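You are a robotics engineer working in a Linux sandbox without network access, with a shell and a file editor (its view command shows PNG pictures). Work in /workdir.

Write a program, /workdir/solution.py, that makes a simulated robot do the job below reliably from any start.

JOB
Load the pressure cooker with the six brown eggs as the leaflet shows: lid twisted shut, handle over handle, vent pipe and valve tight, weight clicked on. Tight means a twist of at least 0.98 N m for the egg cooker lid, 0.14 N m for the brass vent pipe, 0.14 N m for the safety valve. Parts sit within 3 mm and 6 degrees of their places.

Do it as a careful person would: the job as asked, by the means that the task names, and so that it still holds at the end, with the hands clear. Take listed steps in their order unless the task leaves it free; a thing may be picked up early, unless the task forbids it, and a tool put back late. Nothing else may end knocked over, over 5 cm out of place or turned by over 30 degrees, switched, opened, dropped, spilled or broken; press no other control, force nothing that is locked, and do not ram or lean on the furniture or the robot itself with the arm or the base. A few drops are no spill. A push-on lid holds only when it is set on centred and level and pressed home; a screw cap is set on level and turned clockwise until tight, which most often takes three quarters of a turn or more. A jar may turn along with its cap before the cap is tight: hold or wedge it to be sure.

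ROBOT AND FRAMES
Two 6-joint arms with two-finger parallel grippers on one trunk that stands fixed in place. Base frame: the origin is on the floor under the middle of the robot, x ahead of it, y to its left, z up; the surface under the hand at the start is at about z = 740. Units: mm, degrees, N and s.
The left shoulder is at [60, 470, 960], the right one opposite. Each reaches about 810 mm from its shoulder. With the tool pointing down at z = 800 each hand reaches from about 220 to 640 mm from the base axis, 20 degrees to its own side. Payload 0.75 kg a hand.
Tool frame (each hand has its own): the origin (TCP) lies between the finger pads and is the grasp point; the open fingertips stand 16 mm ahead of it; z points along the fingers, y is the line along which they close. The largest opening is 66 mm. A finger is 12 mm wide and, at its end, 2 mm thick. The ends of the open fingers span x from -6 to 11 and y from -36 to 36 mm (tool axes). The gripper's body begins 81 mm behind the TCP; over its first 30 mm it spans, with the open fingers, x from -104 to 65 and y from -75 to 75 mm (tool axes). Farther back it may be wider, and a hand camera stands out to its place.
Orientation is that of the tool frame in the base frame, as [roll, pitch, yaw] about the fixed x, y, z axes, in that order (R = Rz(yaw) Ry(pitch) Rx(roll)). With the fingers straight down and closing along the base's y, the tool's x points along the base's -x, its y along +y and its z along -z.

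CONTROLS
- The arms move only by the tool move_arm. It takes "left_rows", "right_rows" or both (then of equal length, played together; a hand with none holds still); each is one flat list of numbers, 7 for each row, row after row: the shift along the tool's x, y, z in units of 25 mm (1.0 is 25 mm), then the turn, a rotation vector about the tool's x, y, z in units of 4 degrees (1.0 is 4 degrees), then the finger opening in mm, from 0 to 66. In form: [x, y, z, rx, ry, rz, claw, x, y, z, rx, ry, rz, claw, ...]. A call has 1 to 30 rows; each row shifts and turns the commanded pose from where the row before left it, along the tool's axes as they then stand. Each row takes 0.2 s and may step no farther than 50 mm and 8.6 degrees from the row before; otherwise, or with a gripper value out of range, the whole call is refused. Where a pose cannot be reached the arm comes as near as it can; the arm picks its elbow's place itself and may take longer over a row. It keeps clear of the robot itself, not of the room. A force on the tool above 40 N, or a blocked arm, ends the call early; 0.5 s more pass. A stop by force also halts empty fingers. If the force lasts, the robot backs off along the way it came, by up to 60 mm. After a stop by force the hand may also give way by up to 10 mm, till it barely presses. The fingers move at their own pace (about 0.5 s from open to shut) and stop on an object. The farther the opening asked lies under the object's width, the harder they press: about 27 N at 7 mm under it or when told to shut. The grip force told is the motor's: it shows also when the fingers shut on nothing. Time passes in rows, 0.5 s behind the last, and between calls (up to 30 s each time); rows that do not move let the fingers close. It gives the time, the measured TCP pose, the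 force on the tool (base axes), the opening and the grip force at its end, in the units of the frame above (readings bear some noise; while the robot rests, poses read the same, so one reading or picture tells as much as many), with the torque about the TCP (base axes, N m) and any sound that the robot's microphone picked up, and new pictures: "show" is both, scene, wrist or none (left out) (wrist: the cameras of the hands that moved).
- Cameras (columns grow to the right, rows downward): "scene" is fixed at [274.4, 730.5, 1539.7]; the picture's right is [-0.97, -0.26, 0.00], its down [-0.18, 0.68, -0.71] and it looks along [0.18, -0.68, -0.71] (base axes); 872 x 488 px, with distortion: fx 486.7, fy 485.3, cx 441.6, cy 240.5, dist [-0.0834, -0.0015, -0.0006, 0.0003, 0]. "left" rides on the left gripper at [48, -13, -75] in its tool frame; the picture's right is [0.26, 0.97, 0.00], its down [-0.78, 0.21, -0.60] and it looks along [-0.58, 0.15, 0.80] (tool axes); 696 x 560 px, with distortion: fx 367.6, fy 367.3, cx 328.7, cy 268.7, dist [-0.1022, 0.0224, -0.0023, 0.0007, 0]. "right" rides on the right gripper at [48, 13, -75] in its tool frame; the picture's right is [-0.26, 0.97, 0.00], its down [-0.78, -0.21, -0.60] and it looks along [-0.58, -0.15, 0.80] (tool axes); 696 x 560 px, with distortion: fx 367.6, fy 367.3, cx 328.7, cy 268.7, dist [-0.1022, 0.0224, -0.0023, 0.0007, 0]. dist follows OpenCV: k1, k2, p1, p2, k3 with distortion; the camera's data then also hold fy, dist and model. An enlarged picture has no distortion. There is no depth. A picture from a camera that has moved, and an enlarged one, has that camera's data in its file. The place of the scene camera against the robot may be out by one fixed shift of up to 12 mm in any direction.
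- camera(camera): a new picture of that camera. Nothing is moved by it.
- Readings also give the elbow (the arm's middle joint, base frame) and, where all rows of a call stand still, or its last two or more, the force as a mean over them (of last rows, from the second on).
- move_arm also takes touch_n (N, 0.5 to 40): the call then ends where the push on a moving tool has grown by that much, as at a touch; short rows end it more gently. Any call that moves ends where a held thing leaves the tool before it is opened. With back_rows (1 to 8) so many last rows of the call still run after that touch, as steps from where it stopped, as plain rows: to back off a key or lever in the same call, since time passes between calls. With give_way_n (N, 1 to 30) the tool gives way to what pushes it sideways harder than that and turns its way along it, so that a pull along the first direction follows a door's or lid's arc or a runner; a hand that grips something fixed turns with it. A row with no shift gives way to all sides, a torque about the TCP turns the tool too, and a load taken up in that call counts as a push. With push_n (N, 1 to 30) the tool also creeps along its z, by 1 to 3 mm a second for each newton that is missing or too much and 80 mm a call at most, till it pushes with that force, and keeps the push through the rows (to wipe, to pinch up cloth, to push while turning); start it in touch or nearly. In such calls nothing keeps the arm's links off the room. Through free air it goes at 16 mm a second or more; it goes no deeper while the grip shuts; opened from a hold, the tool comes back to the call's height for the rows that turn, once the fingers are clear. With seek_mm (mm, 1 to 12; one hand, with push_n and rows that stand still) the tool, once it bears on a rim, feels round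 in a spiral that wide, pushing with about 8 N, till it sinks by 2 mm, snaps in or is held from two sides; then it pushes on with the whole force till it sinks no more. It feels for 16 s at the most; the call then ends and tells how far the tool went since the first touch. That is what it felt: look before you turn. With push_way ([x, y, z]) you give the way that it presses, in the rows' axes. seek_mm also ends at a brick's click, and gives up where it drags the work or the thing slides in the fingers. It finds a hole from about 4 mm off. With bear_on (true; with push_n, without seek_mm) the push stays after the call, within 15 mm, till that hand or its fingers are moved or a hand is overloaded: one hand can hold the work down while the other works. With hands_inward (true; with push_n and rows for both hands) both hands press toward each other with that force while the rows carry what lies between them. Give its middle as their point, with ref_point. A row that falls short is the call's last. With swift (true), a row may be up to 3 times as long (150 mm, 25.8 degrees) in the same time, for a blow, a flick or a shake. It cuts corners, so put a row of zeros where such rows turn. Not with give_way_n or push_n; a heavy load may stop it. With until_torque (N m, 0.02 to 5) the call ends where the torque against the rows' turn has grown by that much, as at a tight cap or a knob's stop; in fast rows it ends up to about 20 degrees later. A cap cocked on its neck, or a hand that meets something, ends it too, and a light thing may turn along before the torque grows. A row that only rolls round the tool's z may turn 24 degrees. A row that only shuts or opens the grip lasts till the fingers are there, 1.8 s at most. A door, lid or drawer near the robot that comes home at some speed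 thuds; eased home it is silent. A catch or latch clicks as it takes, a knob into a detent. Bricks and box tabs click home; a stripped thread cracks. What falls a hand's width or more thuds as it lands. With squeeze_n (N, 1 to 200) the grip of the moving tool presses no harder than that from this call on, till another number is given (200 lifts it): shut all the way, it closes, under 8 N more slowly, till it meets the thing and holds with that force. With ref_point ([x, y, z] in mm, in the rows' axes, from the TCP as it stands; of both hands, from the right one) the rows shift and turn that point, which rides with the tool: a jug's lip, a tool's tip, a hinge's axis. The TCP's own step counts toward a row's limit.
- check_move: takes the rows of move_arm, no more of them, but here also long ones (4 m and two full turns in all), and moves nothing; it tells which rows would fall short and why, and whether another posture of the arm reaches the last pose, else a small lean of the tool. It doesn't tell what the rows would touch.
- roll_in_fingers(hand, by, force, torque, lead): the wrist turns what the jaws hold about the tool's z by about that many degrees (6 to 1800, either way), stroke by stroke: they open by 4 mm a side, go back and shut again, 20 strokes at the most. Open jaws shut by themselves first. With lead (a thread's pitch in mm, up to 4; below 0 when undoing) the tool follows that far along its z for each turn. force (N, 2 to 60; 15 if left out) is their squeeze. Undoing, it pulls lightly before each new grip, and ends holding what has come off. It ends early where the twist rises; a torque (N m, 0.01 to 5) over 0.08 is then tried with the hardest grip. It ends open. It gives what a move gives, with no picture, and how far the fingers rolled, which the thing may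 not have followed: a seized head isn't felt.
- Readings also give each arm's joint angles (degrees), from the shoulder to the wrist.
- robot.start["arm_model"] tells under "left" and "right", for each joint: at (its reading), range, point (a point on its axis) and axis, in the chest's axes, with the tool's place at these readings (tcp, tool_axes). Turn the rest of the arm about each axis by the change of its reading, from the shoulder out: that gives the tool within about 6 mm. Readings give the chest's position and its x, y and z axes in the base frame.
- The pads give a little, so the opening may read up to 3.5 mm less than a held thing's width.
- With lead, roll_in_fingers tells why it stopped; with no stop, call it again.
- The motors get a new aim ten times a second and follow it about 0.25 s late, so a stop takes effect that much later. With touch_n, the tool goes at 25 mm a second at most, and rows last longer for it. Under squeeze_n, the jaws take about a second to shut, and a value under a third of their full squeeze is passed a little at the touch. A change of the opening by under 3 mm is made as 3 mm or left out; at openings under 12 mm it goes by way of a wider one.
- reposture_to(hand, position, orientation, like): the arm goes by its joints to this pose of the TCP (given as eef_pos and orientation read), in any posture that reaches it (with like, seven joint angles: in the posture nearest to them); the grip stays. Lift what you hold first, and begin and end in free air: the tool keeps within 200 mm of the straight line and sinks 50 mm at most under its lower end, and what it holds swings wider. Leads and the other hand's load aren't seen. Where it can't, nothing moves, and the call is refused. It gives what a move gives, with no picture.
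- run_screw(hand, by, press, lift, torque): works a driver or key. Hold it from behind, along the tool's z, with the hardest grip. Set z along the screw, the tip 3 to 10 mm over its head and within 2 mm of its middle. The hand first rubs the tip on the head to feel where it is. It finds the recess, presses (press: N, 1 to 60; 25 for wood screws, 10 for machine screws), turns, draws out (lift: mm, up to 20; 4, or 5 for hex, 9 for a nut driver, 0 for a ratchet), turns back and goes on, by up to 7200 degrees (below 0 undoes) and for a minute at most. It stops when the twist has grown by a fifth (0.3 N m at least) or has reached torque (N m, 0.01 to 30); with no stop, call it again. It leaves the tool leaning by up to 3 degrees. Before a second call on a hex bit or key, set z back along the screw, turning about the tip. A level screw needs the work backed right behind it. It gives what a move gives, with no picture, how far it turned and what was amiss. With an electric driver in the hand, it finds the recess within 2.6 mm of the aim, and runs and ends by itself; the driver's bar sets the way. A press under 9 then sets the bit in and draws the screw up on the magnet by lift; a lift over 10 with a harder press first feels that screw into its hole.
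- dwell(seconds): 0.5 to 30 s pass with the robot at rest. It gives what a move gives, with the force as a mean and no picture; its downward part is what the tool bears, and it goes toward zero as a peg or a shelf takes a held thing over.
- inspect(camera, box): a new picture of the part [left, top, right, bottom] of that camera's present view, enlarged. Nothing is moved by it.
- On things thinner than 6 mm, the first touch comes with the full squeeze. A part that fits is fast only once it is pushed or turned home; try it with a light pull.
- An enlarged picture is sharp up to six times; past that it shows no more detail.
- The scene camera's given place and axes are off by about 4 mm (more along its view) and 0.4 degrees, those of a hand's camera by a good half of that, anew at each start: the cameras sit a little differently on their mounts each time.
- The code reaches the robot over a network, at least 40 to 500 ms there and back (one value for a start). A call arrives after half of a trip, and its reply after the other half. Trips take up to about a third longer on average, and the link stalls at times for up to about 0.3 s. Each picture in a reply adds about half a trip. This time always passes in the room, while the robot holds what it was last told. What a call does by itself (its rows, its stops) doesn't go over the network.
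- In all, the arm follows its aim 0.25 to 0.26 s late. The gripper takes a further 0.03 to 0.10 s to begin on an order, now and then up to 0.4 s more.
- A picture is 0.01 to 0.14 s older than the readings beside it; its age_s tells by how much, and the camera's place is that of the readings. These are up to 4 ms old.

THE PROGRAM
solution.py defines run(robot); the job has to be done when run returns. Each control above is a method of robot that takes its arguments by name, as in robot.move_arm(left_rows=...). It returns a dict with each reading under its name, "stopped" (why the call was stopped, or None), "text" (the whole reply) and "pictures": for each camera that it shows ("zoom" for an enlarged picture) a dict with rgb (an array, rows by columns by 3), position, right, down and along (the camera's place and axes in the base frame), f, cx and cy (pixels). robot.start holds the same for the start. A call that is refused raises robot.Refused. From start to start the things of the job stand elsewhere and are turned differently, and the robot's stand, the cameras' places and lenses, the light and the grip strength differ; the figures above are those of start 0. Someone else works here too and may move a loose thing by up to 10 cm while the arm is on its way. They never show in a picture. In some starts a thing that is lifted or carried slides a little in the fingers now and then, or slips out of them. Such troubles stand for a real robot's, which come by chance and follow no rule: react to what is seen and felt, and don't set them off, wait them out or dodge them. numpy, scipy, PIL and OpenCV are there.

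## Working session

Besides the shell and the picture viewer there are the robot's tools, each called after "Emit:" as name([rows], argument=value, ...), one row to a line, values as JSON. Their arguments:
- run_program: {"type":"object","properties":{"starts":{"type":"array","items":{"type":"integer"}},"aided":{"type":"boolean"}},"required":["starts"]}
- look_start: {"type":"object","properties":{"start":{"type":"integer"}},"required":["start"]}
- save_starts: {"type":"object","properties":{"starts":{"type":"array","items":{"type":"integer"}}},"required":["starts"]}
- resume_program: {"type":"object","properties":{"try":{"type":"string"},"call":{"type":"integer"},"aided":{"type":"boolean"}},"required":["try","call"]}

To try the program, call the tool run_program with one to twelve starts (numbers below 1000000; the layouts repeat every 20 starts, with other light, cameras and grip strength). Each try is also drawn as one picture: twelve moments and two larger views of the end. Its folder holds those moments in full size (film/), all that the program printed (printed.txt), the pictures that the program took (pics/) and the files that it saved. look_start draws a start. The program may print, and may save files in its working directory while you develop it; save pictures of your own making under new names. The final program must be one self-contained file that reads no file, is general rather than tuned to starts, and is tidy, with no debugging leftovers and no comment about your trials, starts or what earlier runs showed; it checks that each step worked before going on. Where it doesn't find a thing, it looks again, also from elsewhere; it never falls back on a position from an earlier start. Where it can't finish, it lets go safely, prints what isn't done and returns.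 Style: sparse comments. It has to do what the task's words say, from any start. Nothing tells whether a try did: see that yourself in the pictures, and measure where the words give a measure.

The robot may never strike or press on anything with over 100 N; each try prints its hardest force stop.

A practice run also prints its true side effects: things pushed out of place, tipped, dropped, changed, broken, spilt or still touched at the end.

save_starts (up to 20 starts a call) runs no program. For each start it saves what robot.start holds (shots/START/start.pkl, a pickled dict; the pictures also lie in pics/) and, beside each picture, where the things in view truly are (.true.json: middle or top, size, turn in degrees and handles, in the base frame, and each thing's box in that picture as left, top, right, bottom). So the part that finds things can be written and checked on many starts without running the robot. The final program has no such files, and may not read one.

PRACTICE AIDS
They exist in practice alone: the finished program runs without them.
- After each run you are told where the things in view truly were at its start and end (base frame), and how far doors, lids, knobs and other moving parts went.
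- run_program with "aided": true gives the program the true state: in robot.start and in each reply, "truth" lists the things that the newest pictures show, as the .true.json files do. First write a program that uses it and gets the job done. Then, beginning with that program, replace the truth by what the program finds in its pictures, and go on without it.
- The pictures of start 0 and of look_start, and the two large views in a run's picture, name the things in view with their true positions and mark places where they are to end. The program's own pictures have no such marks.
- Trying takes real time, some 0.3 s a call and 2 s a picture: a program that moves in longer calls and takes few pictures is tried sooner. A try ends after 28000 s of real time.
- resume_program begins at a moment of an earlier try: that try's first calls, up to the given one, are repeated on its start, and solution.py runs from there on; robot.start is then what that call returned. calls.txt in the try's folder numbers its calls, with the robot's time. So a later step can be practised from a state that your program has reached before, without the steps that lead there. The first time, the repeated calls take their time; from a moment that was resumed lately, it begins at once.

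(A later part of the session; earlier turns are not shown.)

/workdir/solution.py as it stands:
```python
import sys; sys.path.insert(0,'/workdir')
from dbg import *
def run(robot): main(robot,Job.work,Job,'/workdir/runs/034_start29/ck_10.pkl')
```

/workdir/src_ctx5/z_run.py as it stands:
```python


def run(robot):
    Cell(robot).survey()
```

```bash
cd /workdir; cat src/g_job.py src/z_run.py
```

```text
# ---------------------------------------------------------------- the job

class Job(Cell):
    HITCH, PIVOT = 178.0, 30.0
    EGG_LEAN, EGG_SEAT = -6.0, 17.2
    TWIST, LEVER = 25.5, 150.0
    TIGHT = 0.2

    def work(self):
        steps = [('finding the parts', self.survey), ('the rack into the pot', self.load_rack),
                 *[(f'egg {k + 1} into the rack', partial(self.load_egg, k)) for k in range(6)],
                 ('the lid onto the pot', self.put_lid_on), ('twisting the lid shut', self.shut_lid),
                 ('screwing the vent pipe in', partial(self.screw_in, self.pipe, CENTRE_BOSS)),
                 ('screwing the safety valve in', partial(self.screw_in, self.valve, VALVE_BOSS)),
                 ('clicking the weight on', self.fit_weight)]
        steps = steps[self.done:]  # dev
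        try:
            while steps:
                self.persist(steps[0][1])
                steps.pop(0)
                self.mark(steps)  # dev
        except (Trouble, self.robot.Refused) as trouble:
            print(f'Stopped: {trouble}. Not done: ' + ', '.join(name for name, _ in steps))
        for _ in range(3):
            with suppress(Trouble, self.robot.Refused):
                return self.recover()
        print('Not done: taking the hands clear')

    def persist(self, step):
        for self.attempt in range(7):
            try:
                if self.attempt:
                    self.recover()
                    self.retrieve()
                return step()
            except Mishap as mishap:
                print(f'Again: {mishap}')
        raise Trouble('too many attempts')

    def demand(self, met, fault):
        """A fine tolerance is worth two more attempts; after them the fault is only told."""
        if not met and self.attempt < 2:
            raise Mishap(fault)
        if not met:
            print(f'Not right: {fault}')

    # ------------------------------------------------------------ sliding the pot

    def station(self, arm, reach, others):
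        """The free place nearest to the pot where `arm` reaches all over it."""
        ring = np.vstack([lathe([(95, z)], 36) for z in (5, 17, 30)])
        stands = np.array([part.home[:3, 3] for part in (*self.eggs, self.pipe, self.valve)])
        places = [np.array([x, y, BOARD]) for x in stands[:, 0].min() + np.arange(55, 160, 5)
                  for y in range(-300, 301, 5)]
        for place in sorted(places, key=lambda place: span(place - self.pot.place)
                            + 12 * max(0, span(place - arm.shoulder) - reach)):
            if (min(span(place - stand) for stand in stands) > 130
                    and min(thing.distance(ring + place).min() for thing in others) > 14):
                return place
        raise Trouble('there is no room for the pot')

    def grip_pot(self):
        grips = [down([self.HITCH, 0, 76], 180, lean) for lean in (0, -12, -24, 12)]
        self.grasp(self.right, self.pot, grips, 29, 30)
        self.hitch = inverse(self.right.pose) @ self.pot.pose

    def slide_pot(self, place, yaw=None):
        """Slides the gripped pot like a trailer: along its handle, or about a point just beyond its middle."""
        arm, pot = self.right, self.pot

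        def pivot():
            return pot.place - self.PIVOT * heading(pot.yaw)

        def move(shift, turn):
            start, centre = flat([*pot.place[:2], BOARD], pot.yaw) @ inverse(self.hitch), pivot()
            count = int(max(span(shift) / 10, abs(turn) / 3)) + 1
            poses = [moved(turned(start, centre, turn * k / count * UP), shift * k / count) for k in range(1, count + 1)]
            arm.haul(poses)
            if span(arm.lag) > 5:
                arm.haul([moved(poses[-1], arm.lag[:3] * [part, part, 0]) for part in (0.5, 1)])
            reached = arm.pose @ self.hitch
            pot.put(flat([*reached[:2, 3], BOARD], bearing(reached[:3, 0])), 5, 3, 0.4, 0.4)

        way = place - self.PIVOT * heading(pot.yaw if yaw is None else yaw) - pivot()
        if span(way) > 15:
            move(np.zeros(3), wrap(bearing(way) - pot.yaw, 180))
            move(heading(pot.yaw) * (way @ heading(pot.yaw)), 0)
        if yaw is not None:
            move(np.zeros(3), wrap(yaw - pot.yaw))
        arm.relax()
        arm.fingers(56, 2)
        arm.rise(90)
        yaw = pot.yaw - 180
        self.travel(arm, arm.near(down([*(pot.place - 170 * heading(yaw))[:2], 1020], yaw, 5)))
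        self.find(arm, pot)
        self.note('slid', pot)  # dev

    def fetch_pot(self):
        """Brings the pot within the right arm's reach."""
        for _ in range(3):
            if span(self.pot.place - self.right.shoulder) < 548:
                return
            others = [thing for thing in (self.lid, self.rack, self.weight, *self.eggs) if not thing.holder]
            place = self.station(self.right, 522, others)
            if span(place - self.pot.place) < 22:
                return
            self.grip_pot()
            self.slide_pot(place)
        raise Trouble('the pot does not come within reach')

    # ------------------------------------------------------------ rack and eggs

    def load_rack(self):
        arm, rack, pot = self.right, self.rack, self.pot
        self.fetch_pot()
        outward = bearing(rack.place - arm.shoulder) - rack.yaw
        grips = [down([0, 0, 86], outward + turn, lean) @ frame([-3, 0, 0])
                 for lean in (0, 12, 24) for turn in (0, 30, -30)]
        self.pick(arm, rack, grips, 120)
        self.watch(self.left, pot.place, -75)
        self.find(self.left, pot)
        yaw = rack.yaw + wrap(pot.yaw + 30 - rack.yaw, 60) - pot.yaw

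        def hand(height):
            return flat(pot.place + height * UP, pot.yaw + yaw) @ inverse(rack.local)

        self.travel(arm, hand(POT_TOP + 35), 25)
        self.sees(arm)
        if not self.find(self.left, pot):
            raise Mishap('the pot was moved')
        if arm.lower(hand(60)):
            self.sees(arm)
            arm.lower(hand(FLOOR), 10)
        self.sees(arm)
        self.note('set down', rack)  # dev
        if rack.place[2] > BOARD + FLOOR + 6:
            raise Mishap('the rack does not go down into the pot')
        self.release(arm, 45, pot)
        rack.put(flat([*rack.place[:2], pot.place[2] + FLOOR], rack.yaw), 1.5, 2, 0.5, 0.2, pot)
        arm.rise(90)
        self.look(self.left)
        self.park(self.left)
        seen = rack in self.look(arm)
        self.note(f'left {rack.local[:3, 3]} {wrap(rack.yaw - pot.yaw - 30, 60):.1f}', rack)  # dev
        self.note('left', pot)  # dev
        self.demand(seen and span(rack.place - pot.place) < 2.3 and abs(wrap(rack.yaw - pot.yaw - 30, 60)) < 2.5,
                    'the rack is not centred in the pot')

    def hole(self, number):
        """Where an egg sits, and the way from there to the pot's middle."""
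        first = self.pot.yaw + wrap(self.rack.yaw - self.pot.yaw - 30, 60) + 30
        way = heading(first + 60 * number)
        return self.rack.place + HOLE_RING * way + (PLATE + self.EGG_SEAT) * UP, bearing(-way)

    def load_egg(self, number):
        arm, egg = self.right, self.eggs[number]
        self.fetch_pot()
        outward = bearing(egg.place - arm.shoulder)
        roll = wrap(self.hole(number)[1] - bearing(self.pot.place - arm.shoulder))
        yaws = sorted(range(0, 360, 15), key=lambda yaw: abs(wrap(yaw - outward) - np.clip(roll, -130, 130)))
        grips = [down([0, 0, -1.5], yaw, self.EGG_LEAN) @ frame([-3, 0, -11.5]) for yaw in yaws]
        self.pick(arm, egg, grips, 45)

        def hand(height):
            place, yaw = self.hole(number)
            pose = down([0, 0, 0], yaw, self.EGG_LEAN)
            if tilt(pose @ egg.local) > 4:
                return arm.carrying(place + height * UP, yaw)
            return moved(pose, place + height * UP - apply(pose, egg.local[:3, 3]))

        self.bring(arm, partial(hand, 100), self.pot, 28)
        self.bring(arm, partial(hand, 55), self.pot, 12)
        self.note('over', egg)  # dev
        if tilt(hand(0)) > 16:
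            raise Mishap('the egg has turned in the fingers')
        if arm.lower(hand(10)):
            arm.lower(hand(0), 1, 4)
        self.note(f'set down {egg.place - self.hole(number)[0]}', egg)  # dev
        if norm(egg.place - self.hole(number)[0]) > 5:
            self.sees(arm)
            if norm(egg.place - self.hole(number)[0]) > 5:
                raise Mishap('the egg does not go into its hole')
        self.release(arm, 50, self.rack, lean=2)
        self.rack.disturb(0.2)
        arm.rise(8, 5)
        arm.rise(90, 10)
        seen = egg in self.look(arm)
        self.note(f'left {seen} {egg.place - self.hole(number)[0]}', egg)  # dev
        self.demand(seen and norm(egg.place - self.hole(number)[0]) < 3 and tilt(egg.pose) < 6,
                    f'egg {number + 1} does not sit upright in its hole')

    # ------------------------------------------------------------ the lid

    def twist(self):
        """How far the lid's handle still stands from the pot's."""
        return wrap(self.lid.yaw - self.pot.yaw)

    def put_lid_on(self):
        """The left hand lifts the lid out of the way, and the right slides the pot under it."""
        arm, lid, pot = self.left, self.lid, self.pot
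        place = self.station(arm, 535, [self.weight])
        yaw = bearing(self.right.shoulder - place) + 25
        away = span(place - pot.place) > 35 or abs(wrap(pot.yaw - yaw)) > 20
        if away:
            self.grip_pot()
        grips = [down([65, 0, 40.5], 0, lean) @ frame([-3, 0, -12]) for lean in (15, 25)]
        self.pick(arm, lid, grips, 60 if lid.holder else 150)
        if away:
            self.slide_pot(place, yaw)
        self.watch(self.right, pot.place, pot.yaw + 150, 250, 980)
        self.find(self.right, pot)

        def hand(height):
            return flat(pot.place + (LID_SEAT + height) * UP, pot.yaw + self.TWIST) @ inverse(lid.local)

        arm.go(arm.near(hand(65)), 20)
        arm.go(hand(40), 8)
        self.sees(arm)
        if not self.find(self.right, pot):
            raise Mishap('the pot was moved')
        self.note('over', lid)  # dev
        arm.lower(hand(22))
        self.look(self.right)
        self.note('close', lid)  # dev
        arm.settle(hand(14))
        arm.lower(hand(0), 6, 5)
        self.note('set down', lid)  # dev
        self.release(arm, 50, pot, 1.5, 1.5, 3, 1.5)
        arm.rise(70, 10)
        seen = lid in self.look(self.right) + self.look(arm)
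        self.note(f'released {lid.local[:3, 3]} {self.twist():.1f}', lid)  # dev
        self.note('released', pot)  # dev
        self.demand(seen and span(lid.local[:3, 3]) < 7 and lid.local[2, 3] < LID_SEAT + 4 and tilt(lid.local) < 1.6
                    and abs(self.twist() - self.TWIST) < 2.8, 'the lid does not sit on the pot')
        self.world.pin(lid, LID_SEAT * UP)

    def turn_lid(self):
        """The left hand holds the pot's ear while the right pushes the lid's handle round."""
        arm, lid, pot = self.right, self.lid, self.pot
        ears = [down([-117, 0, 79], 0, lean) @ frame([-3, 0, -13]) for lean in (25, 35)]
        self.grasp(self.left, pot, ears, 59, 45)
        self.reach(arm, lid, [down([self.LEVER, 0, 36], 180, lean) for lean in (0, 12, 24)], 44, 45)
        start, centre, turn = arm.pose, pot.place, self.twist() + 6
        self.note('ready', lid)  # dev
        arm.haul([turned(start, centre, -angle * UP) for angle in np.linspace(0, turn, 25)[1:]])
        self.note('turning', lid)  # dev
        self.note('turning', pot)  # dev
        lid.put(pot.pose @ flat(LID_SEAT * UP, 3), 0.5, 3, 0.5, 0.2, pot)
        pot.disturb()
        arm.relax()
        arm.fingers(66)
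        self.left.fingers(66, 2)
        self.left.rise(70)
        arm.rise(60)
        self.look(self.left)
        self.look(arm)
        self.note('turned', lid)  # dev
        self.note('turned', pot)  # dev

    def scissors(self, radius=140.0, roll=14.0):
        """The grip across both handles, rolled so that it can press the lid's past the pot's."""
        tips = np.array([radius, (radius * np.radians(self.twist()) + 6) / 2, 79])
        return [turned(down(tips, 180, lean) @ frame([-3, 0, -17.5]), tips, [roll, 0, 0]) for lean in (0, 12)]

    def shut_lid(self):
        arm, lid, pot = self.right, self.lid, self.pot
        for _ in range(3):
            if self.twist() > 8:
                self.turn_lid()
        self.reach(arm, pot, self.scissors(), 66, 45)
        arm.shut(20)
        arm.relax()
        arm.shut(20)
        twist = (arm.gap - 38.4) / 2.5
        self.note(f'tight {twist}', lid)  # dev
        self.note('tight', pot)  # dev
        arm.fingers(66, 2)
        arm.rise(85)
        if not -2.6 < twist < 5.5:
            print('Not right: the lid does not come tight with its handle over the pot\'s')
        self.seal(twist)
        self.find(arm, lid)
        self.park(arm)

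    def seal(self, twist):
        """From now on the lid stands for the whole cooker."""
        lid, pot = self.lid, self.pot
        lid.put(flat([*lid.place[:2], BOARD + LID_SEAT], pot.yaw + twist), 3, 3, 0.5)
        pot.put(lid.pose @ flat(-LID_SEAT * UP, -twist), 0, 0, 0, 0, lid)
        lid.rest, pot.watched = LID_SEAT, False
        for thing in (self.rack, *self.eggs):
            thing.shown = False

    # ------------------------------------------------------------ pipe, valve and weight

    def boss(self, at):
        return apply(self.lid.pose, at)

    def insert(self, at, turn, entry, rest):
        """Lowers the held part over a boss. It touches at the height `entry` and should sink to `rest`."""
        arm, part = self.left, self.left.load

        def hand(height, aside=0):
            place = self.boss(at)
            return arm.carrying(place + height * UP + aside, bearing(place - arm.shoulder) + turn)

        self.bring(arm, partial(hand, entry + 50), self.lid, 25)
        for attempt in range(5):
            self.bring(arm, partial(hand, entry + 22), self.lid, 8)
            self.note('over', part)  # dev
            self.note('over', self.lid)  # dev
            aside = 1.5 * (attempt > 1) * heading(120 * attempt)
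            arm.lower(hand(entry + 4, aside), step=6)
            arm.settle(hand(entry + 3, aside))
            arm.lower(hand(rest, aside), 8, 3, 4)
            self.note(f'in {part.place - self.boss(at)}', part)  # dev
            if part.place[2] - self.boss(at)[2] < (entry + rest) / 2:
                return
        raise Mishap(f'the {part.name} does not go in')

    def collar_grips(self, part):
        outward = bearing(part.place - self.left.shoulder) - bearing(self.footing(part)[:3, 0])
        yaws = sorted(range(30, 360, 60), key=lambda yaw: abs(wrap(yaw - outward - 40)))
        return [down([0, 0, 2], yaw) @ frame([-0.7, 0, -17.5]) for yaw in yaws]

    def stroke(self, speed):
        """Turns the gripped part as far as the wrist goes. True if it is tight."""
        arm = self.left
        if arm.roll(60 * ((arm.q[5] + 164) // 60), speed, until_torque=self.TIGHT):
            return False
        arm.roll(-1)
        before = arm.q[5]
        return not arm.roll(8, 1, until_torque=self.TIGHT) and before - arm.q[5] < 4

    def start_screw(self, part, at):
        arm = self.left
        self.pick(arm, part, self.collar_grips(part), 40)
        for _ in range(3):
            self.insert(at, 150, STUD, 4.5)
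            if tilt(part.local) > 4:
                raise Mishap(f'the {part.name} has turned in the fingers')
            self.stroke(12)
            self.lid.disturb(0.3)
            self.sees(arm)
            self.note(f'started {part.place - self.boss(at)}', part)  # dev
            if part.place[2] - self.boss(at)[2] < 5 or arm.strain(9) < 4:
                arm.relax()
                self.release(arm, 36, self.lid)
                return
        raise Mishap(f'the thread of the {part.name} does not take')

    def screw_in(self, part, at):
        arm, lid = self.left, self.lid
        if part.holder is lid:
            self.reach(arm, part, self.collar_grips(part), 36, 40)
        else:
            self.start_screw(part, at)
        for _ in range(9):
            part.put(flat(self.boss(at) + 1.5 * UP, bearing(arm.pose[:3, 1])), 0.5, 3, 1.5, holder=lid)
            arm.roll(-60 * ((168 - arm.q[5]) // 60))
            lid.disturb(0.6)
            if part not in self.look(arm):
                raise Mishap(f'the {part.name} is not between the fingers')
            tips = [*part.place[:2], self.boss(at)[2] + 2.5]
            arm.settle(down(tips, bearing(-arm.pose[:3, 0])) @ frame([-0.5, 0, -17.5]))
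            arm.relax()
            arm.shut(200)
            if abs(arm.gap - part.width) > 4:
                raise Mishap(f'the grip on the {part.name} missed')
            tight = self.stroke(3.5)
            self.note(f'turn {tight}', part)  # dev
            arm.relax()
            arm.fingers(36)
            if tight:
                break
        else:
            raise Trouble(f'the {part.name} does not get tight')
        part.put(flat(self.boss(at), bearing(arm.pose[:3, 1])), 0.5, 3, 1.5, holder=lid)
        arm.rise(70)
        lid.disturb(2.5)
        self.find(arm, lid)
        self.note(f'tight {part.place - self.boss(at)}', part)  # dev
        self.note('tight', lid)  # dev
        self.demand(norm(part.place - self.boss(at)) < 2.5, f'the {part.name} is not down on its boss')

    def fit_weight(self):
        arm, weight = self.left, self.weight
        if weight.holder is not self.lid:
            outward = bearing(weight.place - arm.shoulder)
            yaws = sorted(range(0, 360, 15), key=lambda yaw: abs(wrap(yaw - outward)))
            grips = [down([0, 0, height], yaw, lean) @ frame([-1.5, 0, -17.5])
                     for lean in (0, 15, 30) for height in (7, 13) for yaw in yaws]
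            self.pick(arm, weight, grips, 40)
            arm.snapped = False
            self.insert(CENTRE_BOSS, 40, PIPE_TOP, 15)
            self.release(arm, 44, self.lid, 0.7, 2, 2)
            arm.rise(50)

        def hand(height):
            top = self.boss(CENTRE_BOSS)
            top[2] = weight.heights()[1] + height
            return down(top, bearing(top - arm.shoulder)) @ frame([-3, 0, -17.5])

        for force in (27, 30, 33):
            self.bring(arm, partial(hand, 30), self.lid, 20)
            arm.fingers(0, 3)
            arm.lower(hand(4))
            arm.settle(hand(3))
            arm.lower(hand(0), 6, 3)
            self.note('to press', weight)  # dev
            arm.press(force)
            self.note('pressed', weight)  # dev
            arm.rise(100)
            if arm.snapped:
                break
        else:
            raise Trouble('the weight does not click')
        self.find(arm, self.lid)
        self.note(f'end {weight.place - self.boss(CENTRE_BOSS)}', weight)  # dev


def run(robot):
    Job(robot).work()
```

```bash
cd /workdir; cat whole.py dbg.py build.py res.sh droptest.py
```

```text
import sys; sys.path.insert(0,'/workdir')
from dbg import *
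def run(robot): main(robot,Job.work,Job)
"""development hooks: logging, drawing, checkpoints"""
import sys, os, io, time, pickle, numpy as np, cv2
sys.path.insert(0,'/workdir')
import core
from core import *
np.set_printoptions(suppress=True,precision=1,linewidth=220)
SHAPES=['POT','RACK','LID','EGG','PIPE','VALVE','WEIGHT','STAND']
class D: notes=True; jl=[]; n=0; calls=0; im=None; cell=None; verbose=True; robot=None; truth={}; draw=True; save=True; out='.'; lines=[]
class Pk(pickle.Pickler):
    def persistent_id(s,o):
        if isinstance(o,(Spy,Fake)): return ('robot',)
        if isinstance(o,Picture): return ('none',)
        if isinstance(o,list):
            for n in SHAPES:
                if o is getattr(core,n): return ('shape',n)
        if isinstance(o,Solid):
            for n in SHAPES:
                for i,p in enumerate(getattr(core,n)):
                    if o is p: return ('piece',n,i)
class Un(pickle.Unpickler):
    def persistent_load(s,p):
        if p[0]=='robot': return D.robot
        if p[0]=='none': return None
        return getattr(core,p[1]) if p[0]=='shape' else getattr(core,p[1])[min(p[2],len(getattr(core,p[1]))-1)]
def dump(o,f):
    with open(f,'wb') as h: Pk(h).dump(o)
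def load(f):
    with open(f,'rb') as h: return Un(h).load()
def true_pose(t):
    n=t['name']; c=np.array(t['centre'],float); a=t['yaw']+270; z=t['foot_top_z'][0]
    if 'pot' in n: return 'pot',np.r_[(c-48.5*heading(a))[:2],z],a
    if 'lid' in n: return 'lid',np.r_[(c-58.5*heading(a))[:2],z],a
    if 'rack' in n: return 'rack',np.r_[c[:2],z],t['yaw']
    if 'egg' in n: return 'egg',c,0
    if 'pipe' in n: return 'vent pipe',np.r_[c[:2],z+8],0
    if 'valve' in n: return 'safety valve',np.r_[c[:2],z+8],t['yaw']
    if 'weight' in n: return 'weight',np.r_[c[:2],z],0
    return None,None,None
class Fake:
    def __init__(s,reply): s.reply=reply
    def camera(s,**k): return s.reply
class Spy:
    def __init__(s,robot): s.r=robot; s.start=robot.start; s.Refused=robot.Refused
    def __getattr__(s,name):
        f=getattr(s.r,name)
        def call(**k):
            r=f(**k); D.calls+=1
            extra=[l for l in r.get('text','').split('\n') if l and not l.startswith(('left_','right_','chest','clock','stops so far')) and 'joints allow a turn' not in l]
            if name!='camera' and (extra or r.get('stopped')): print(f'   [{D.calls}] {name}',{a:b for a,b in k.items() if 'rows' not in a},'|',r.get('stopped'),'|',' / '.join(extra)[:400])
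            if name=='camera' and k['camera']!='scene':
                flush(); D.n+=1; D.last=r
                if D.save: dump((D.cell,k['camera'],r),f'look{D.n:03d}.pkl')
                print(f'  look {D.n} [{D.calls}] {k["camera"]} at',getattr(D.cell,k['camera']).place)
            if name=='inspect' and D.cell.view is not None and 'Arm.enlargement' in str(sys._getframe(1).f_code.co_qualname):
                flush(); D.n+=1; dump((D.cell,k['camera'],r),f'look{D.n:03d}.pkl'); print(f'  look {D.n} [{D.calls}] zoom {k}')
            if 'truth' in r: D.truth=r['truth']
            return r
        return call
def flush():
    if D.im is not None: cv2.imwrite(f'{D.out}/look{D.n:03d}.jpg',D.im,[1,88])
    D.im=None
    if D.lines and D.verbose: print('     '+'; '.join(D.lines))
    D.lines=[]
def report(w,kind,arm,thing,pic,fit,ok):
    if D.im is None and D.draw: D.im=cv2.resize(pic.rgb[:,:,::-1],None,fx=1.5,fy=1.5,interpolation=cv2.INTER_CUBIC)
    if not fit.count or thing.name=='fingers' and ok and fit.surprise<1: return
    seen,match=fit_last[id(fit)] if id(fit) in fit_last else w.last
    px=(pic.pixels(seen)+.5)*1.5-.5
    if D.draw and (ok or kind=='track'):
        for p,m in zip(px,match): cv2.circle(D.im,tuple(np.rint(p*4).astype(int)),5,((0,255,0) if m else (255,0,0)) if ok else (0,0,255),-1,cv2.LINE_AA,2)
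        cv2.putText(D.im,f'{thing.name[:5]} {fit.share:.2f}/{fit.surprise:.0f}',tuple(np.clip(px.mean(0),10,1100).astype(int)),0,.45,(255,255,0) if ok else (0,0,255),1,cv2.LINE_AA)
    st=w.state; w.state=fit.state; p=thing.local if thing.carried else thing.pose; w.state=st
    txt=f'{"" if kind=="track" else "S:"}{"" if ok else "NO "}{thing.name} {fit.share:.2f}/{fit.surprise:.0f}/{fit.count}'
    if thing.name!='fingers' and (not thing.name.startswith('egg') or kind!='track' or thing.carried): txt+=f' {p[:3,3]}'+(f' {bearing(p[:3,0])%thing.period:.1f}' if thing.period else '')+(f' t{tilt(p):.1f}' if tilt(p)>.6 else '')
    if kind=='tumbled': txt+=f' axis {p[:3,2].round(2).tolist()} merits {sorted([round(float(m),2) for m,_ in w.fitted])[::-1][:5]}'
    if ok or kind!='search' or fit.share>.35: D.lines.append(txt)
fit_last={}
_fit=World.fit
def fit(w,*a,**k):
    r=_fit(w,*a,**k)
    if len(fit_last)>50: 
        for key in list(fit_last)[:30]: del fit_last[key]
    if r.count: fit_last[id(r)]=w.last
    return r
World.fit=fit; World.report=report
def status(c,truth=None):
    flush()
    T=[true_pose(t) for t in (truth or [])]
    for t in c.world.present():
        line=f'   {t.name:13s}{t.place} yaw {t.yaw%(t.period or 360):.1f} tilt {tilt(t.pose):.1f}'
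        m=[(norm(p-t.place),p,a) for n,p,a in T if n and t.name.startswith(n)]
        if m: _,p,a=min(m,key=lambda x:x[0]); line+=f'  err {t.place-p}'+(f' {wrap(t.yaw-a,t.period):.1f}' if t.period else '')
        print(line)
    for a in(c.left,c.right): print('  ',a.side,'off',c.world.state[a.offset].round(2).tolist(),'sd',np.sqrt(np.diag(c.world.cover)[a.offset]).round(2).tolist(),'seat',c.world.state[a.seat])
_follow=Arm.follow
def follow(a,path,touch=None,**k):
    flush(); q0=a.q.copy(); d0=a.drift.copy()
    try: return _follow(a,path,touch,**k)
    finally:
        cmd=a.solve(a.command,a.q)
        if cmd is not None:
            D.jl.append(dict(n=D.calls,side=a.side,q0=q0,q=a.q.copy(),path=np.array(path),cmd=cmd,slack=a.slack.copy(),drift=d0,F=a.force,M=a.moment,load=a.load and a.load.name,touch=touch,J=a.forward(a.q)[1]))
        print(f'   [{D.calls}] {a.side[0]} n{len(path)} at {a.place} lag {getattr(a,"lag",0)} F {a.force} M {a.moment.round(2).tolist()} gap {a.gap}'+('' if touch is None else f' supp {a.support:.1f}'))
Arm.follow=follow
_fingers=Arm.fingers
def fingers(a,o,*r,**k):
    flush(); _fingers(a,o,*r,**k); print(f'   [{D.calls}] {a.side[0]} fingers {o} {k} gap {a.gap} force {a.reply[a.side+"_gripper_force"]} at {a.place}')
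Arm.fingers=fingers
OUT=sys.stdout
def say(*a): print(*a); print(*a,file=OUT)
def truth(c,names=None):
    r=D.robot.camera(camera='scene'); flush()
    for t in r.get('truth',[]):
        n,p,a=true_pose(t)
        if n and (not names or n in names): print('   TRUTH',n,p,a%360,'tilt',t['tilt'],t['foot_top_z'],{k:v for k,v in t.items() if k not in('name','centre','size','yaw','tilt','foot_top_z','box')})
def note(c,tag,thing):
    flush(); line=f'   NOTE {tag}: {thing.name} est {thing.place} yaw {thing.yaw%360:.1f} tilt {tilt(thing.pose):.1f} {np.degrees(thing.pose[:2,2])}'
    if D.truth and D.notes:
        r=D.robot.camera(camera='scene'); T=[(norm(p-thing.place),p,a,t) for t in r['truth'] for n,p,a in [true_pose(t)] if n and thing.name.startswith(n)]
        if T: _,p,a,t=min(T,key=lambda x:x[0]); line+=f' | true {p} yaw {a%360:.0f} tilt {t["tilt"]} z {t["foot_top_z"]} '+str({k:v for k,v in t.items() if k not in('name','centre','size','yaw','tilt','foot_top_z','box')} or '')
    print(line)
Cell.note=note
def main(robot,f,cls,resume=None):
    import contextlib,traceback
    global OUT; OUT=sys.stdout
    with open('log.txt','w') as h, contextlib.redirect_stdout(h):
        t=time.time()
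        try: f(begin(robot,cls,resume))
        except Exception: flush(); say(traceback.format_exc()[-700:])
        pickle.dump(D.jl,open('jl.pkl','wb')); D.jl=[]
        flush(); say(f'calls {D.calls} looks {D.n} cpu {time.process_time():.0f} wall {time.time()-t:.0f}')
def begin(robot,cls=None,resume=None):
    D.robot=Spy(robot); D.truth=robot.start.get('truth'); D.n=0; D.calls=0; D.im=None; D.lines=[]
    if resume: D.cell,D.calls,D.n=load(resume)
    else: D.cell=cls(D.robot)
    return D.cell
def check(name):
    flush(); dump((D.cell,D.calls,D.n),f'ck_{name}.pkl'); print(f'== checkpoint {name} call {D.calls}')
def zoom(c,arm,place,half,name):
    r=D.robot.r.camera(camera=arm.side)['pictures'][arm.side] if not hasattr(D,'cam'+arm.side) else getattr(D,'cam'+arm.side)
    if not hasattr(D,'cam'+arm.side): D.calls+=1; setattr(D,'cam'+arm.side,r)
    p=apply(inverse(arm.camera),place); K=np.array([[r['f'],0,r['cx']],[0,r['fy'],r['cy']],[0,0,1]])
    u,v=cv2.projectPoints(p[None],np.zeros(3),np.zeros(3),K,np.array(r['dist'],float))[0].ravel(); h=half*r['f']/p[2]
    box=[int(max(0,u-h)),int(max(0,v-h)),int(min(695,u+h)),int(min(559,v+h))]
    z=D.robot.inspect(camera=arm.side,box=box); pic=z['pictures']['zoom']
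    cv2.imwrite(f'zoom_{name}.png',pic['rgb'][:,:,::-1]); dump((c,arm.side,z),f'zoom_{name}.pkl')
_roll=Arm.roll
def roll(a,deg,*r,**k):
    flush(); q=a.q[5]; ok=_roll(a,deg,*r,**k); cmd=a.solve(a.command,a.q)
    print(f'   [{D.calls}] roll {deg:.0f} {r} {k} ok {ok} turned {q-a.q[5]:.1f} q5 {a.q[5]:.1f} lag5 {cmd[5]-a.q[5]:.2f} M {a.moment.round(2).tolist()} F {a.force} gap {a.gap} grip {a.reply[a.side+"_gripper_force"]} at {a.place} t {a.reply["clock"]}')
    return ok
Arm.roll=roll

def mark(c,steps):
    c.done=13-len(steps); check(f'{c.done:02d}'); say(f'step {c.done} done at t={c.left.reply["clock"]:.0f}/{c.right.reply["clock"]:.0f} attempt {c.attempt}') if c.attempt or not steps else None
Job.mark=mark; Job.done=0
def loud(*a,**k):
    flush(); print(*a,**k)
    if sys.stdout is not OUT: print(f'[{D.calls}]',*a,**k,file=OUT)
core.print=loud
def upgrade(c):
    c.world.arms=[c.left,c.right]
    for t in c.world.things:
        if t.name in('pot','lid'): t.solids=[p for p in t.shape if isinstance(p,Solid)]
    return c
_load=load
def load(f):
    o=_load(f); upgrade(o[0] if isinstance(o,tuple) else o); return o
import glob,sys
s=''.join(open(f).read() for f in sorted(glob.glob('/workdir/src/*.py')))
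open('/workdir/core.py','w').write(s)
open('/workdir/final.py','w').write(''.join(l for l in s.splitlines(True) if not l.rstrip().endswith('# dev')))
#!/bin/bash
# res.sh RUN CK [job expr] : makes solution.py resume from a checkpoint
cat > solution.py <<F
import sys; sys.path.insert(0,'/workdir')
from dbg import *
def run(robot): main(robot,${3:-Job.work},Job,'/workdir/runs/$1/ck_$2.pkl')
F
python3 -c "
from dbg import *
print('call',load('/workdir/runs/$1/ck_$2.pkl')[1])"
import sys; sys.path.insert(0,'/workdir')
from dbg import *
def job(c):
    c.survey(); check('survey'); a=c.left
    rng=np.random.default_rng(int(abs(D.robot.start['left_eef_pos'][0])*10))
    for part in (c.pipe,c.valve,c.weight):
        grips=c.collar_grips(part) if part.stand else [down([0,0,7],yaw)@frame([-1.5,0,-17.5]) for yaw in (0,30,-30)]
        c.pick(a,part,grips,40)
        a.go(moved(a.pose,[rng.uniform(10,25),rng.uniform(-10,10),5])@frame(axes=rot([0,0 if part.stand else 40,0])),20)
        a.relax(); a.fingers(40,3) if False else None
        try: a.fingers(40,3); a.send([a.command]*3); raise Mishap('dropped')
        except Mishap: a.held_gap=99
        truth(c,[part.name]); check('drop'+part.name[-4:])
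        for k in range(3):
            try: c.recover(); c.retrieve(); break
            except Mishap as m: say('again',m)
        truth(c,[part.name]); c.note('end',part); say(part.name,'done',D.calls)
def run(robot): main(robot,job,Job)
```

```bash
cd /workdir; python3 build.py; cp whole.py solution.py; cp -r src src_ctx8; df -h /workdir | tail -1; du -sh runs
```

```text
/dev/vda        252G  3.8G   78G   5% /
2.3G	runs
```

Emit:
run_program(starts=[31,32,33,34,35,36], aided=true)

```text
start 31: the program ran to its end; ended at 691 s after 561 calls; force stops 0; side effects: none; picture: runs/036_start31/film.png
truly, at the start (base frame, mm): egg rack middle [570.0, -275.0, 797.0], turned -90.0 degrees; brown egg middle [433.0, -270.0, 785.0], turned -90.0 degrees; brown egg middle [433.0, -335.0, 785.0], turned -90.0 degrees; brown egg middle [433.0, -400.0, 785.0], turned -90.0 degrees; brown egg middle [371.0, -270.0, 785.0], turned -90.0 degrees; brown egg middle [371.0, -335.0, 785.0], turned -90.0 degrees; brown egg middle [371.0, -400.0, 785.0], turned -90.0 degrees; egg cooker lid middle [502.0, 236.0, 779.0], turned -55.0 degrees; brass vent pipe middle [380.0, 370.0, 777.0], turned -90.0 degrees; safety valve middle [380.0, 305.0, 768.0], turned -90.0 degrees; whistle weight middle [380.0, 240.0, 770.0], turned -90.0 degrees; egg cooker pot middle [508.0, -51.0, 802.0], turned -50.0 degrees; cooker parts board middle [500.0, -20.0, 754.0], turned -90.0 degrees
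truly, at the end (base frame, mm): egg cooker lid middle [453.0, 6.0, 869.0], turned -15.0 degrees; brass vent pipe middle [469.0, 62.0, 893.0], turned -24.0 degrees; safety valve middle [380.0, 305.0, 768.0], turned -90.0 degrees; whistle weight middle [380.0, 240.0, 770.0], turned -90.0 degrees
[526] Again: the vent pipe is not between the fingers
[535] Again: there is no way to take the vent pipe
[541] Again: there is no way to take the vent pipe
[545] Again: there is no way to take the vent pipe
[549] Again: there is no way to take the vent pipe
[553] Again: there is no way to take the vent pipe
[557] Again: there is no way to take the vent pipe
[557] Stopped: too many attempts. Not done: screwing the vent pipe in, screwing the safety valve in, clicking the weight on
calls 561 looks 90 cpu 39 wall 1341

start 32: the program ran to its end; ended at 1088 s after 677 calls; force stops 0; side effects: none; picture: runs/036_start32/film.png
truly, at the start (base frame, mm): egg rack middle [570.0, -275.0, 797.0], turned -90.0 degrees; brown egg middle [433.0, -270.0, 785.0], turned -90.0 degrees; brown egg middle [433.0, -335.0, 785.0], turned -90.0 degrees; brown egg middle [433.0, -400.0, 785.0], turned -90.0 degrees; brown egg middle [371.0, -270.0, 785.0], turned -90.0 degrees; brown egg middle [371.0, -335.0, 785.0], turned -90.0 degrees; brown egg middle [371.0, -400.0, 785.0], turned -90.0 degrees; egg cooker lid middle [502.0, 236.0, 779.0], turned -55.0 degrees; brass vent pipe middle [380.0, 370.0, 777.0], turned -90.0 degrees; safety valve middle [380.0, 305.0, 768.0], turned -90.0 degrees; whistle weight middle [380.0, 240.0, 770.0], turned -90.0 degrees; egg cooker pot middle [508.0, -51.0, 802.0], turned -50.0 degrees; cooker parts board middle [500.0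, -20.0, 754.0], turned -90.0 degrees
truly, at the end (base frame, mm): egg cooker lid middle [414.0, 24.0, 869.0], turned -12.0 degrees; brass vent pipe middle [426.0, 82.0, 893.0], turned -19.0 degrees; safety valve middle [438.0, 139.0, 884.0], turned -13.0 degrees; whistle weight middle [426.0, 82.0, 910.0], turned -69.0 degrees
step 13 done at t=1078/1078 attempt 0
calls 677 looks 107 cpu 49 wall 2165

start 33: the program ran to its end; ended at 867 s after 623 calls; force stops 0; side effects: none; picture: runs/036_start33/film.png
truly, at the start (base frame, mm): egg rack middle [570.0, -275.0, 797.0], turned -90.0 degrees; brown egg middle [433.0, -270.0, 785.0], turned -90.0 degrees; brown egg middle [433.0, -335.0, 785.0], turned -90.0 degrees; brown egg middle [433.0, -400.0, 785.0], turned -90.0 degrees; brown egg middle [371.0, -270.0, 785.0], turned -90.0 degrees; brown egg middle [371.0, -335.0, 785.0], turned -90.0 degrees; brown egg middle [371.0, -400.0, 785.0], turned -90.0 degrees; egg cooker lid middle [502.0, 236.0, 779.0], turned -55.0 degrees; brass vent pipe middle [380.0, 370.0, 777.0], turned -90.0 degrees; safety valve middle [380.0, 305.0, 768.0], turned -90.0 degrees; whistle weight middle [380.0, 240.0, 770.0], turned -90.0 degrees; egg cooker pot middle [508.0, -51.0, 802.0], turned -50.0 degrees; cooker parts board middle [500.0, -20.0, 754.0], turned -90.0 degrees
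truly, at the end (base frame, mm): egg cooker lid middle [423.0, 3.0, 869.0], turned -39.0 degrees; brass vent pipe middle [460.0, 49.0, 894.0], turned -55.0 degrees; whistle weight middle [380.0, 240.0, 770.0], turned -90.0 degrees
[89] Again: the rack is not centred in the pot
step 2 done at t=198/198 attempt 1
[503] Not right: the lid does not come tight with its handle over the pot's
[587] Again: the vent pipe is not between the fingers
[597] Again: there is no way to take the vent pipe
[603] Again: there is no way to take the vent pipe
[607] Again: there is no way to take the vent pipe
[611] Again: there is no way to take the vent pipe
[615] Again: there is no way to take the vent pipe
[619] Again: there is no way to take the vent pipe
[619] Stopped: too many attempts. Not done: screwing the vent pipe in, screwing the safety valve in, clicking the weight on
calls 623 looks 100 cpu 45 wall 1616

start 34: the program ran to its end; ended at 252 s after 205 calls; force stops 0; side effects: none; picture: runs/036_start34/film.png
truly, at the start (base frame, mm): egg rack middle [570.0, -275.0, 797.0], turned -90.0 degrees; brown egg middle [433.0, -270.0, 785.0], turned -90.0 degrees; brown egg middle [433.0, -335.0, 785.0], turned -90.0 degrees; brown egg middle [433.0, -400.0, 785.0], turned -90.0 degrees; brown egg middle [371.0, -270.0, 785.0], turned -90.0 degrees; brown egg middle [371.0, -335.0, 785.0], turned -90.0 degrees; brown egg middle [371.0, -400.0, 785.0], turned -90.0 degrees; egg cooker lid middle [502.0, 237.0, 779.0], turned -55.0 degrees; brass vent pipe middle [380.0, 370.0, 777.0], turned -90.0 degrees; safety valve middle [380.0, 305.0, 768.0], turned -90.0 degrees; whistle weight middle [380.0, 240.0, 770.0], turned -90.0 degrees; egg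 cooker pot middle [508.0, -51.0, 802.0], turned -50.0 degrees; cooker parts board middle [500.0, -20.0, 754.0], turned -90.0 degrees
truly, at the end (base frame, mm): egg rack middle [443.0, -112.0, 801.0], turned -108.0 degrees; brown egg middle [425.0, -168.0, 791.0], turned 26.0 degrees; brown egg middle [482.0, -155.0, 791.0], turned -93.0 degrees; brown egg middle [499.0, -100.0, 791.0], turned -32.0 degrees; brown egg middle [371.0, -270.0, 785.0], turned -90.0 degrees; brown egg middle [371.0, -335.0, 785.0], turned -90.0 degrees; brown egg middle [371.0, -400.0, 785.0], turned -90.0 degrees; egg cooker lid middle [502.0, 237.0, 779.0], turned -55.0 degrees; brass vent pipe middle [380.0, 370.0, 777.0], turned -90.0 degrees; safety valve middle [380.0, 305.0, 768.0], turned -90.0 degrees; whistle weight middle [380.0, 240.0, 770.0], turned -90.0 degrees; egg cooker pot middle [408.0, -145.0, 802.0], turned -48.0 degrees
[189] Again: the egg slipped out
[200] Stopped: the fallen egg cannot be taken. Not done: egg 3 into the rack, egg 4 into the rack, egg 5 into the rack, egg 6 into the rack, the lid onto the pot, twisting the lid shut, screwing the vent pipe in, screwing the safety valve in, clicking the weight on
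calls 205 looks 39 cpu 20 wall 320

start 35: the program ran to its end; ended at 751 s after 570 calls; force stops 0; side effects: none; picture: runs/036_start35/film.png
truly, at the start (base frame, mm): egg rack middle [570.0, -275.0, 797.0], turned -90.0 degrees; brown egg middle [433.0, -270.0, 785.0], turned -90.0 degrees; brown egg middle [433.0, -335.0, 785.0], turned -90.0 degrees; brown egg middle [433.0, -400.0, 785.0], turned -90.0 degrees; brown egg middle [371.0, -270.0, 785.0], turned -90.0 degrees; brown egg middle [371.0, -335.0, 785.0], turned -90.0 degrees; brown egg middle [371.0, -400.0, 785.0], turned -90.0 degrees; egg cooker lid middle [502.0, 237.0, 779.0], turned -55.0 degrees; brass vent pipe middle [380.0, 370.0, 777.0], turned -90.0 degrees; safety valve middle [380.0, 305.0, 768.0], turned -90.0 degrees; whistle weight middle [380.0, 240.0, 770.0], turned -90.0 degrees; egg cooker pot middle [508.0, -51.0, 802.0], turned -50.0 degrees; cooker parts board middle [500.0, -20.0, 754.0], turned -90.0 degrees
truly, at the end (base frame, mm): egg cooker lid middle [425.0, 9.0, 869.0], turned -38.0 degrees; brass vent pipe middle [461.0, 55.0, 893.0], turned -46.0 degrees; safety valve middle [380.0, 305.0, 768.0], turned -90.0 degrees; whistle weight middle [380.0, 240.0, 770.0], turned -90.0 degrees
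[535] Again: the vent pipe is not between the fingers
[544] Again: there is no way to take the vent pipe
[550] Again: there is no way to take the vent pipe
[554] Again: there is no way to take the vent pipe
[558] Again: there is no way to take the vent pipe
[562] Again: there is no way to take the vent pipe
[566] Again: there is no way to take the vent pipe
[566] Stopped: too many attempts. Not done: screwing the vent pipe in, screwing the safety valve in, clicking the weight on
calls 570 looks 90 cpu 39 wall 1421

start 36: the program ran to its end; ended at 263 s after 131 calls; force stops 0; side effects: none; picture: runs/036_start36/film.png
truly, at the start (base frame, mm): egg rack middle [570.0, -275.0, 797.0], turned -90.0 degrees; brown egg middle [433.0, -270.0, 785.0], turned -90.0 degrees; brown egg middle [433.0, -335.0, 785.0], turned -90.0 degrees; brown egg middle [433.0, -400.0, 785.0], turned -90.0 degrees; brown egg middle [371.0, -270.0, 785.0], turned -90.0 degrees; brown egg middle [371.0, -335.0, 785.0], turned -90.0 degrees; brown egg middle [371.0, -400.0, 785.0], turned -90.0 degrees; egg cooker lid middle [502.0, 236.0, 779.0], turned -55.0 degrees; brass vent pipe middle [380.0, 370.0, 777.0], turned -90.0 degrees; safety valve middle [380.0, 305.0, 768.0], turned -90.0 degrees; whistle weight middle [380.0, 240.0, 770.0], turned -90.0 degrees; egg cooker pot middle [508.0, -51.0, 802.0], turned -50.0 degrees; cooker parts board middle [500.0, -20.0, 754.0], turned -90.0 degrees
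truly, at the end (base frame, mm): egg rack middle [554.0, -295.0, 846.0], turned -74.0 degrees; brown egg middle [431.0, -270.0, 785.0], turned -90.0 degrees; brown egg middle [430.0, -335.0, 785.0], turned -90.0 degrees; brown egg middle [430.0, -400.0, 785.0], turned -90.0 degrees; brown egg middle [369.0, -270.0, 785.0], turned -90.0 degrees; brown egg middle [368.0, -335.0, 785.0], turned -90.0 degrees; brown egg middle [368.0, -400.0, 785.0], turned -90.0 degrees; egg cooker lid middle [501.0, 236.0, 779.0], turned -55.0 degrees; brass vent pipe middle [380.0, 370.0, 777.0], turned -90.0 degrees; safety valve middle [379.0, 305.0, 768.0], turned -90.0 degrees; whistle weight middle [379.0, 240.0, 770.0], turned -90.0 degrees; egg cooker pot middle [505.0, -303.0, 802.0], turned -81.0 degrees
[72] Again: the rack does not sit well in the hand
[126] Stopped: the rack cannot be found. Not done: the rack into the pot, egg 1 into the rack, egg 2 into the rack, egg 3 into the rack, egg 4 into the rack, egg 5 into the rack, egg 6 into the rack, the lid onto the pot, twisting the lid shut, screwing the vent pipe in, screwing the safety valve in, clicking the weight on
calls 131 looks 39 cpu 24 wall 325
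```

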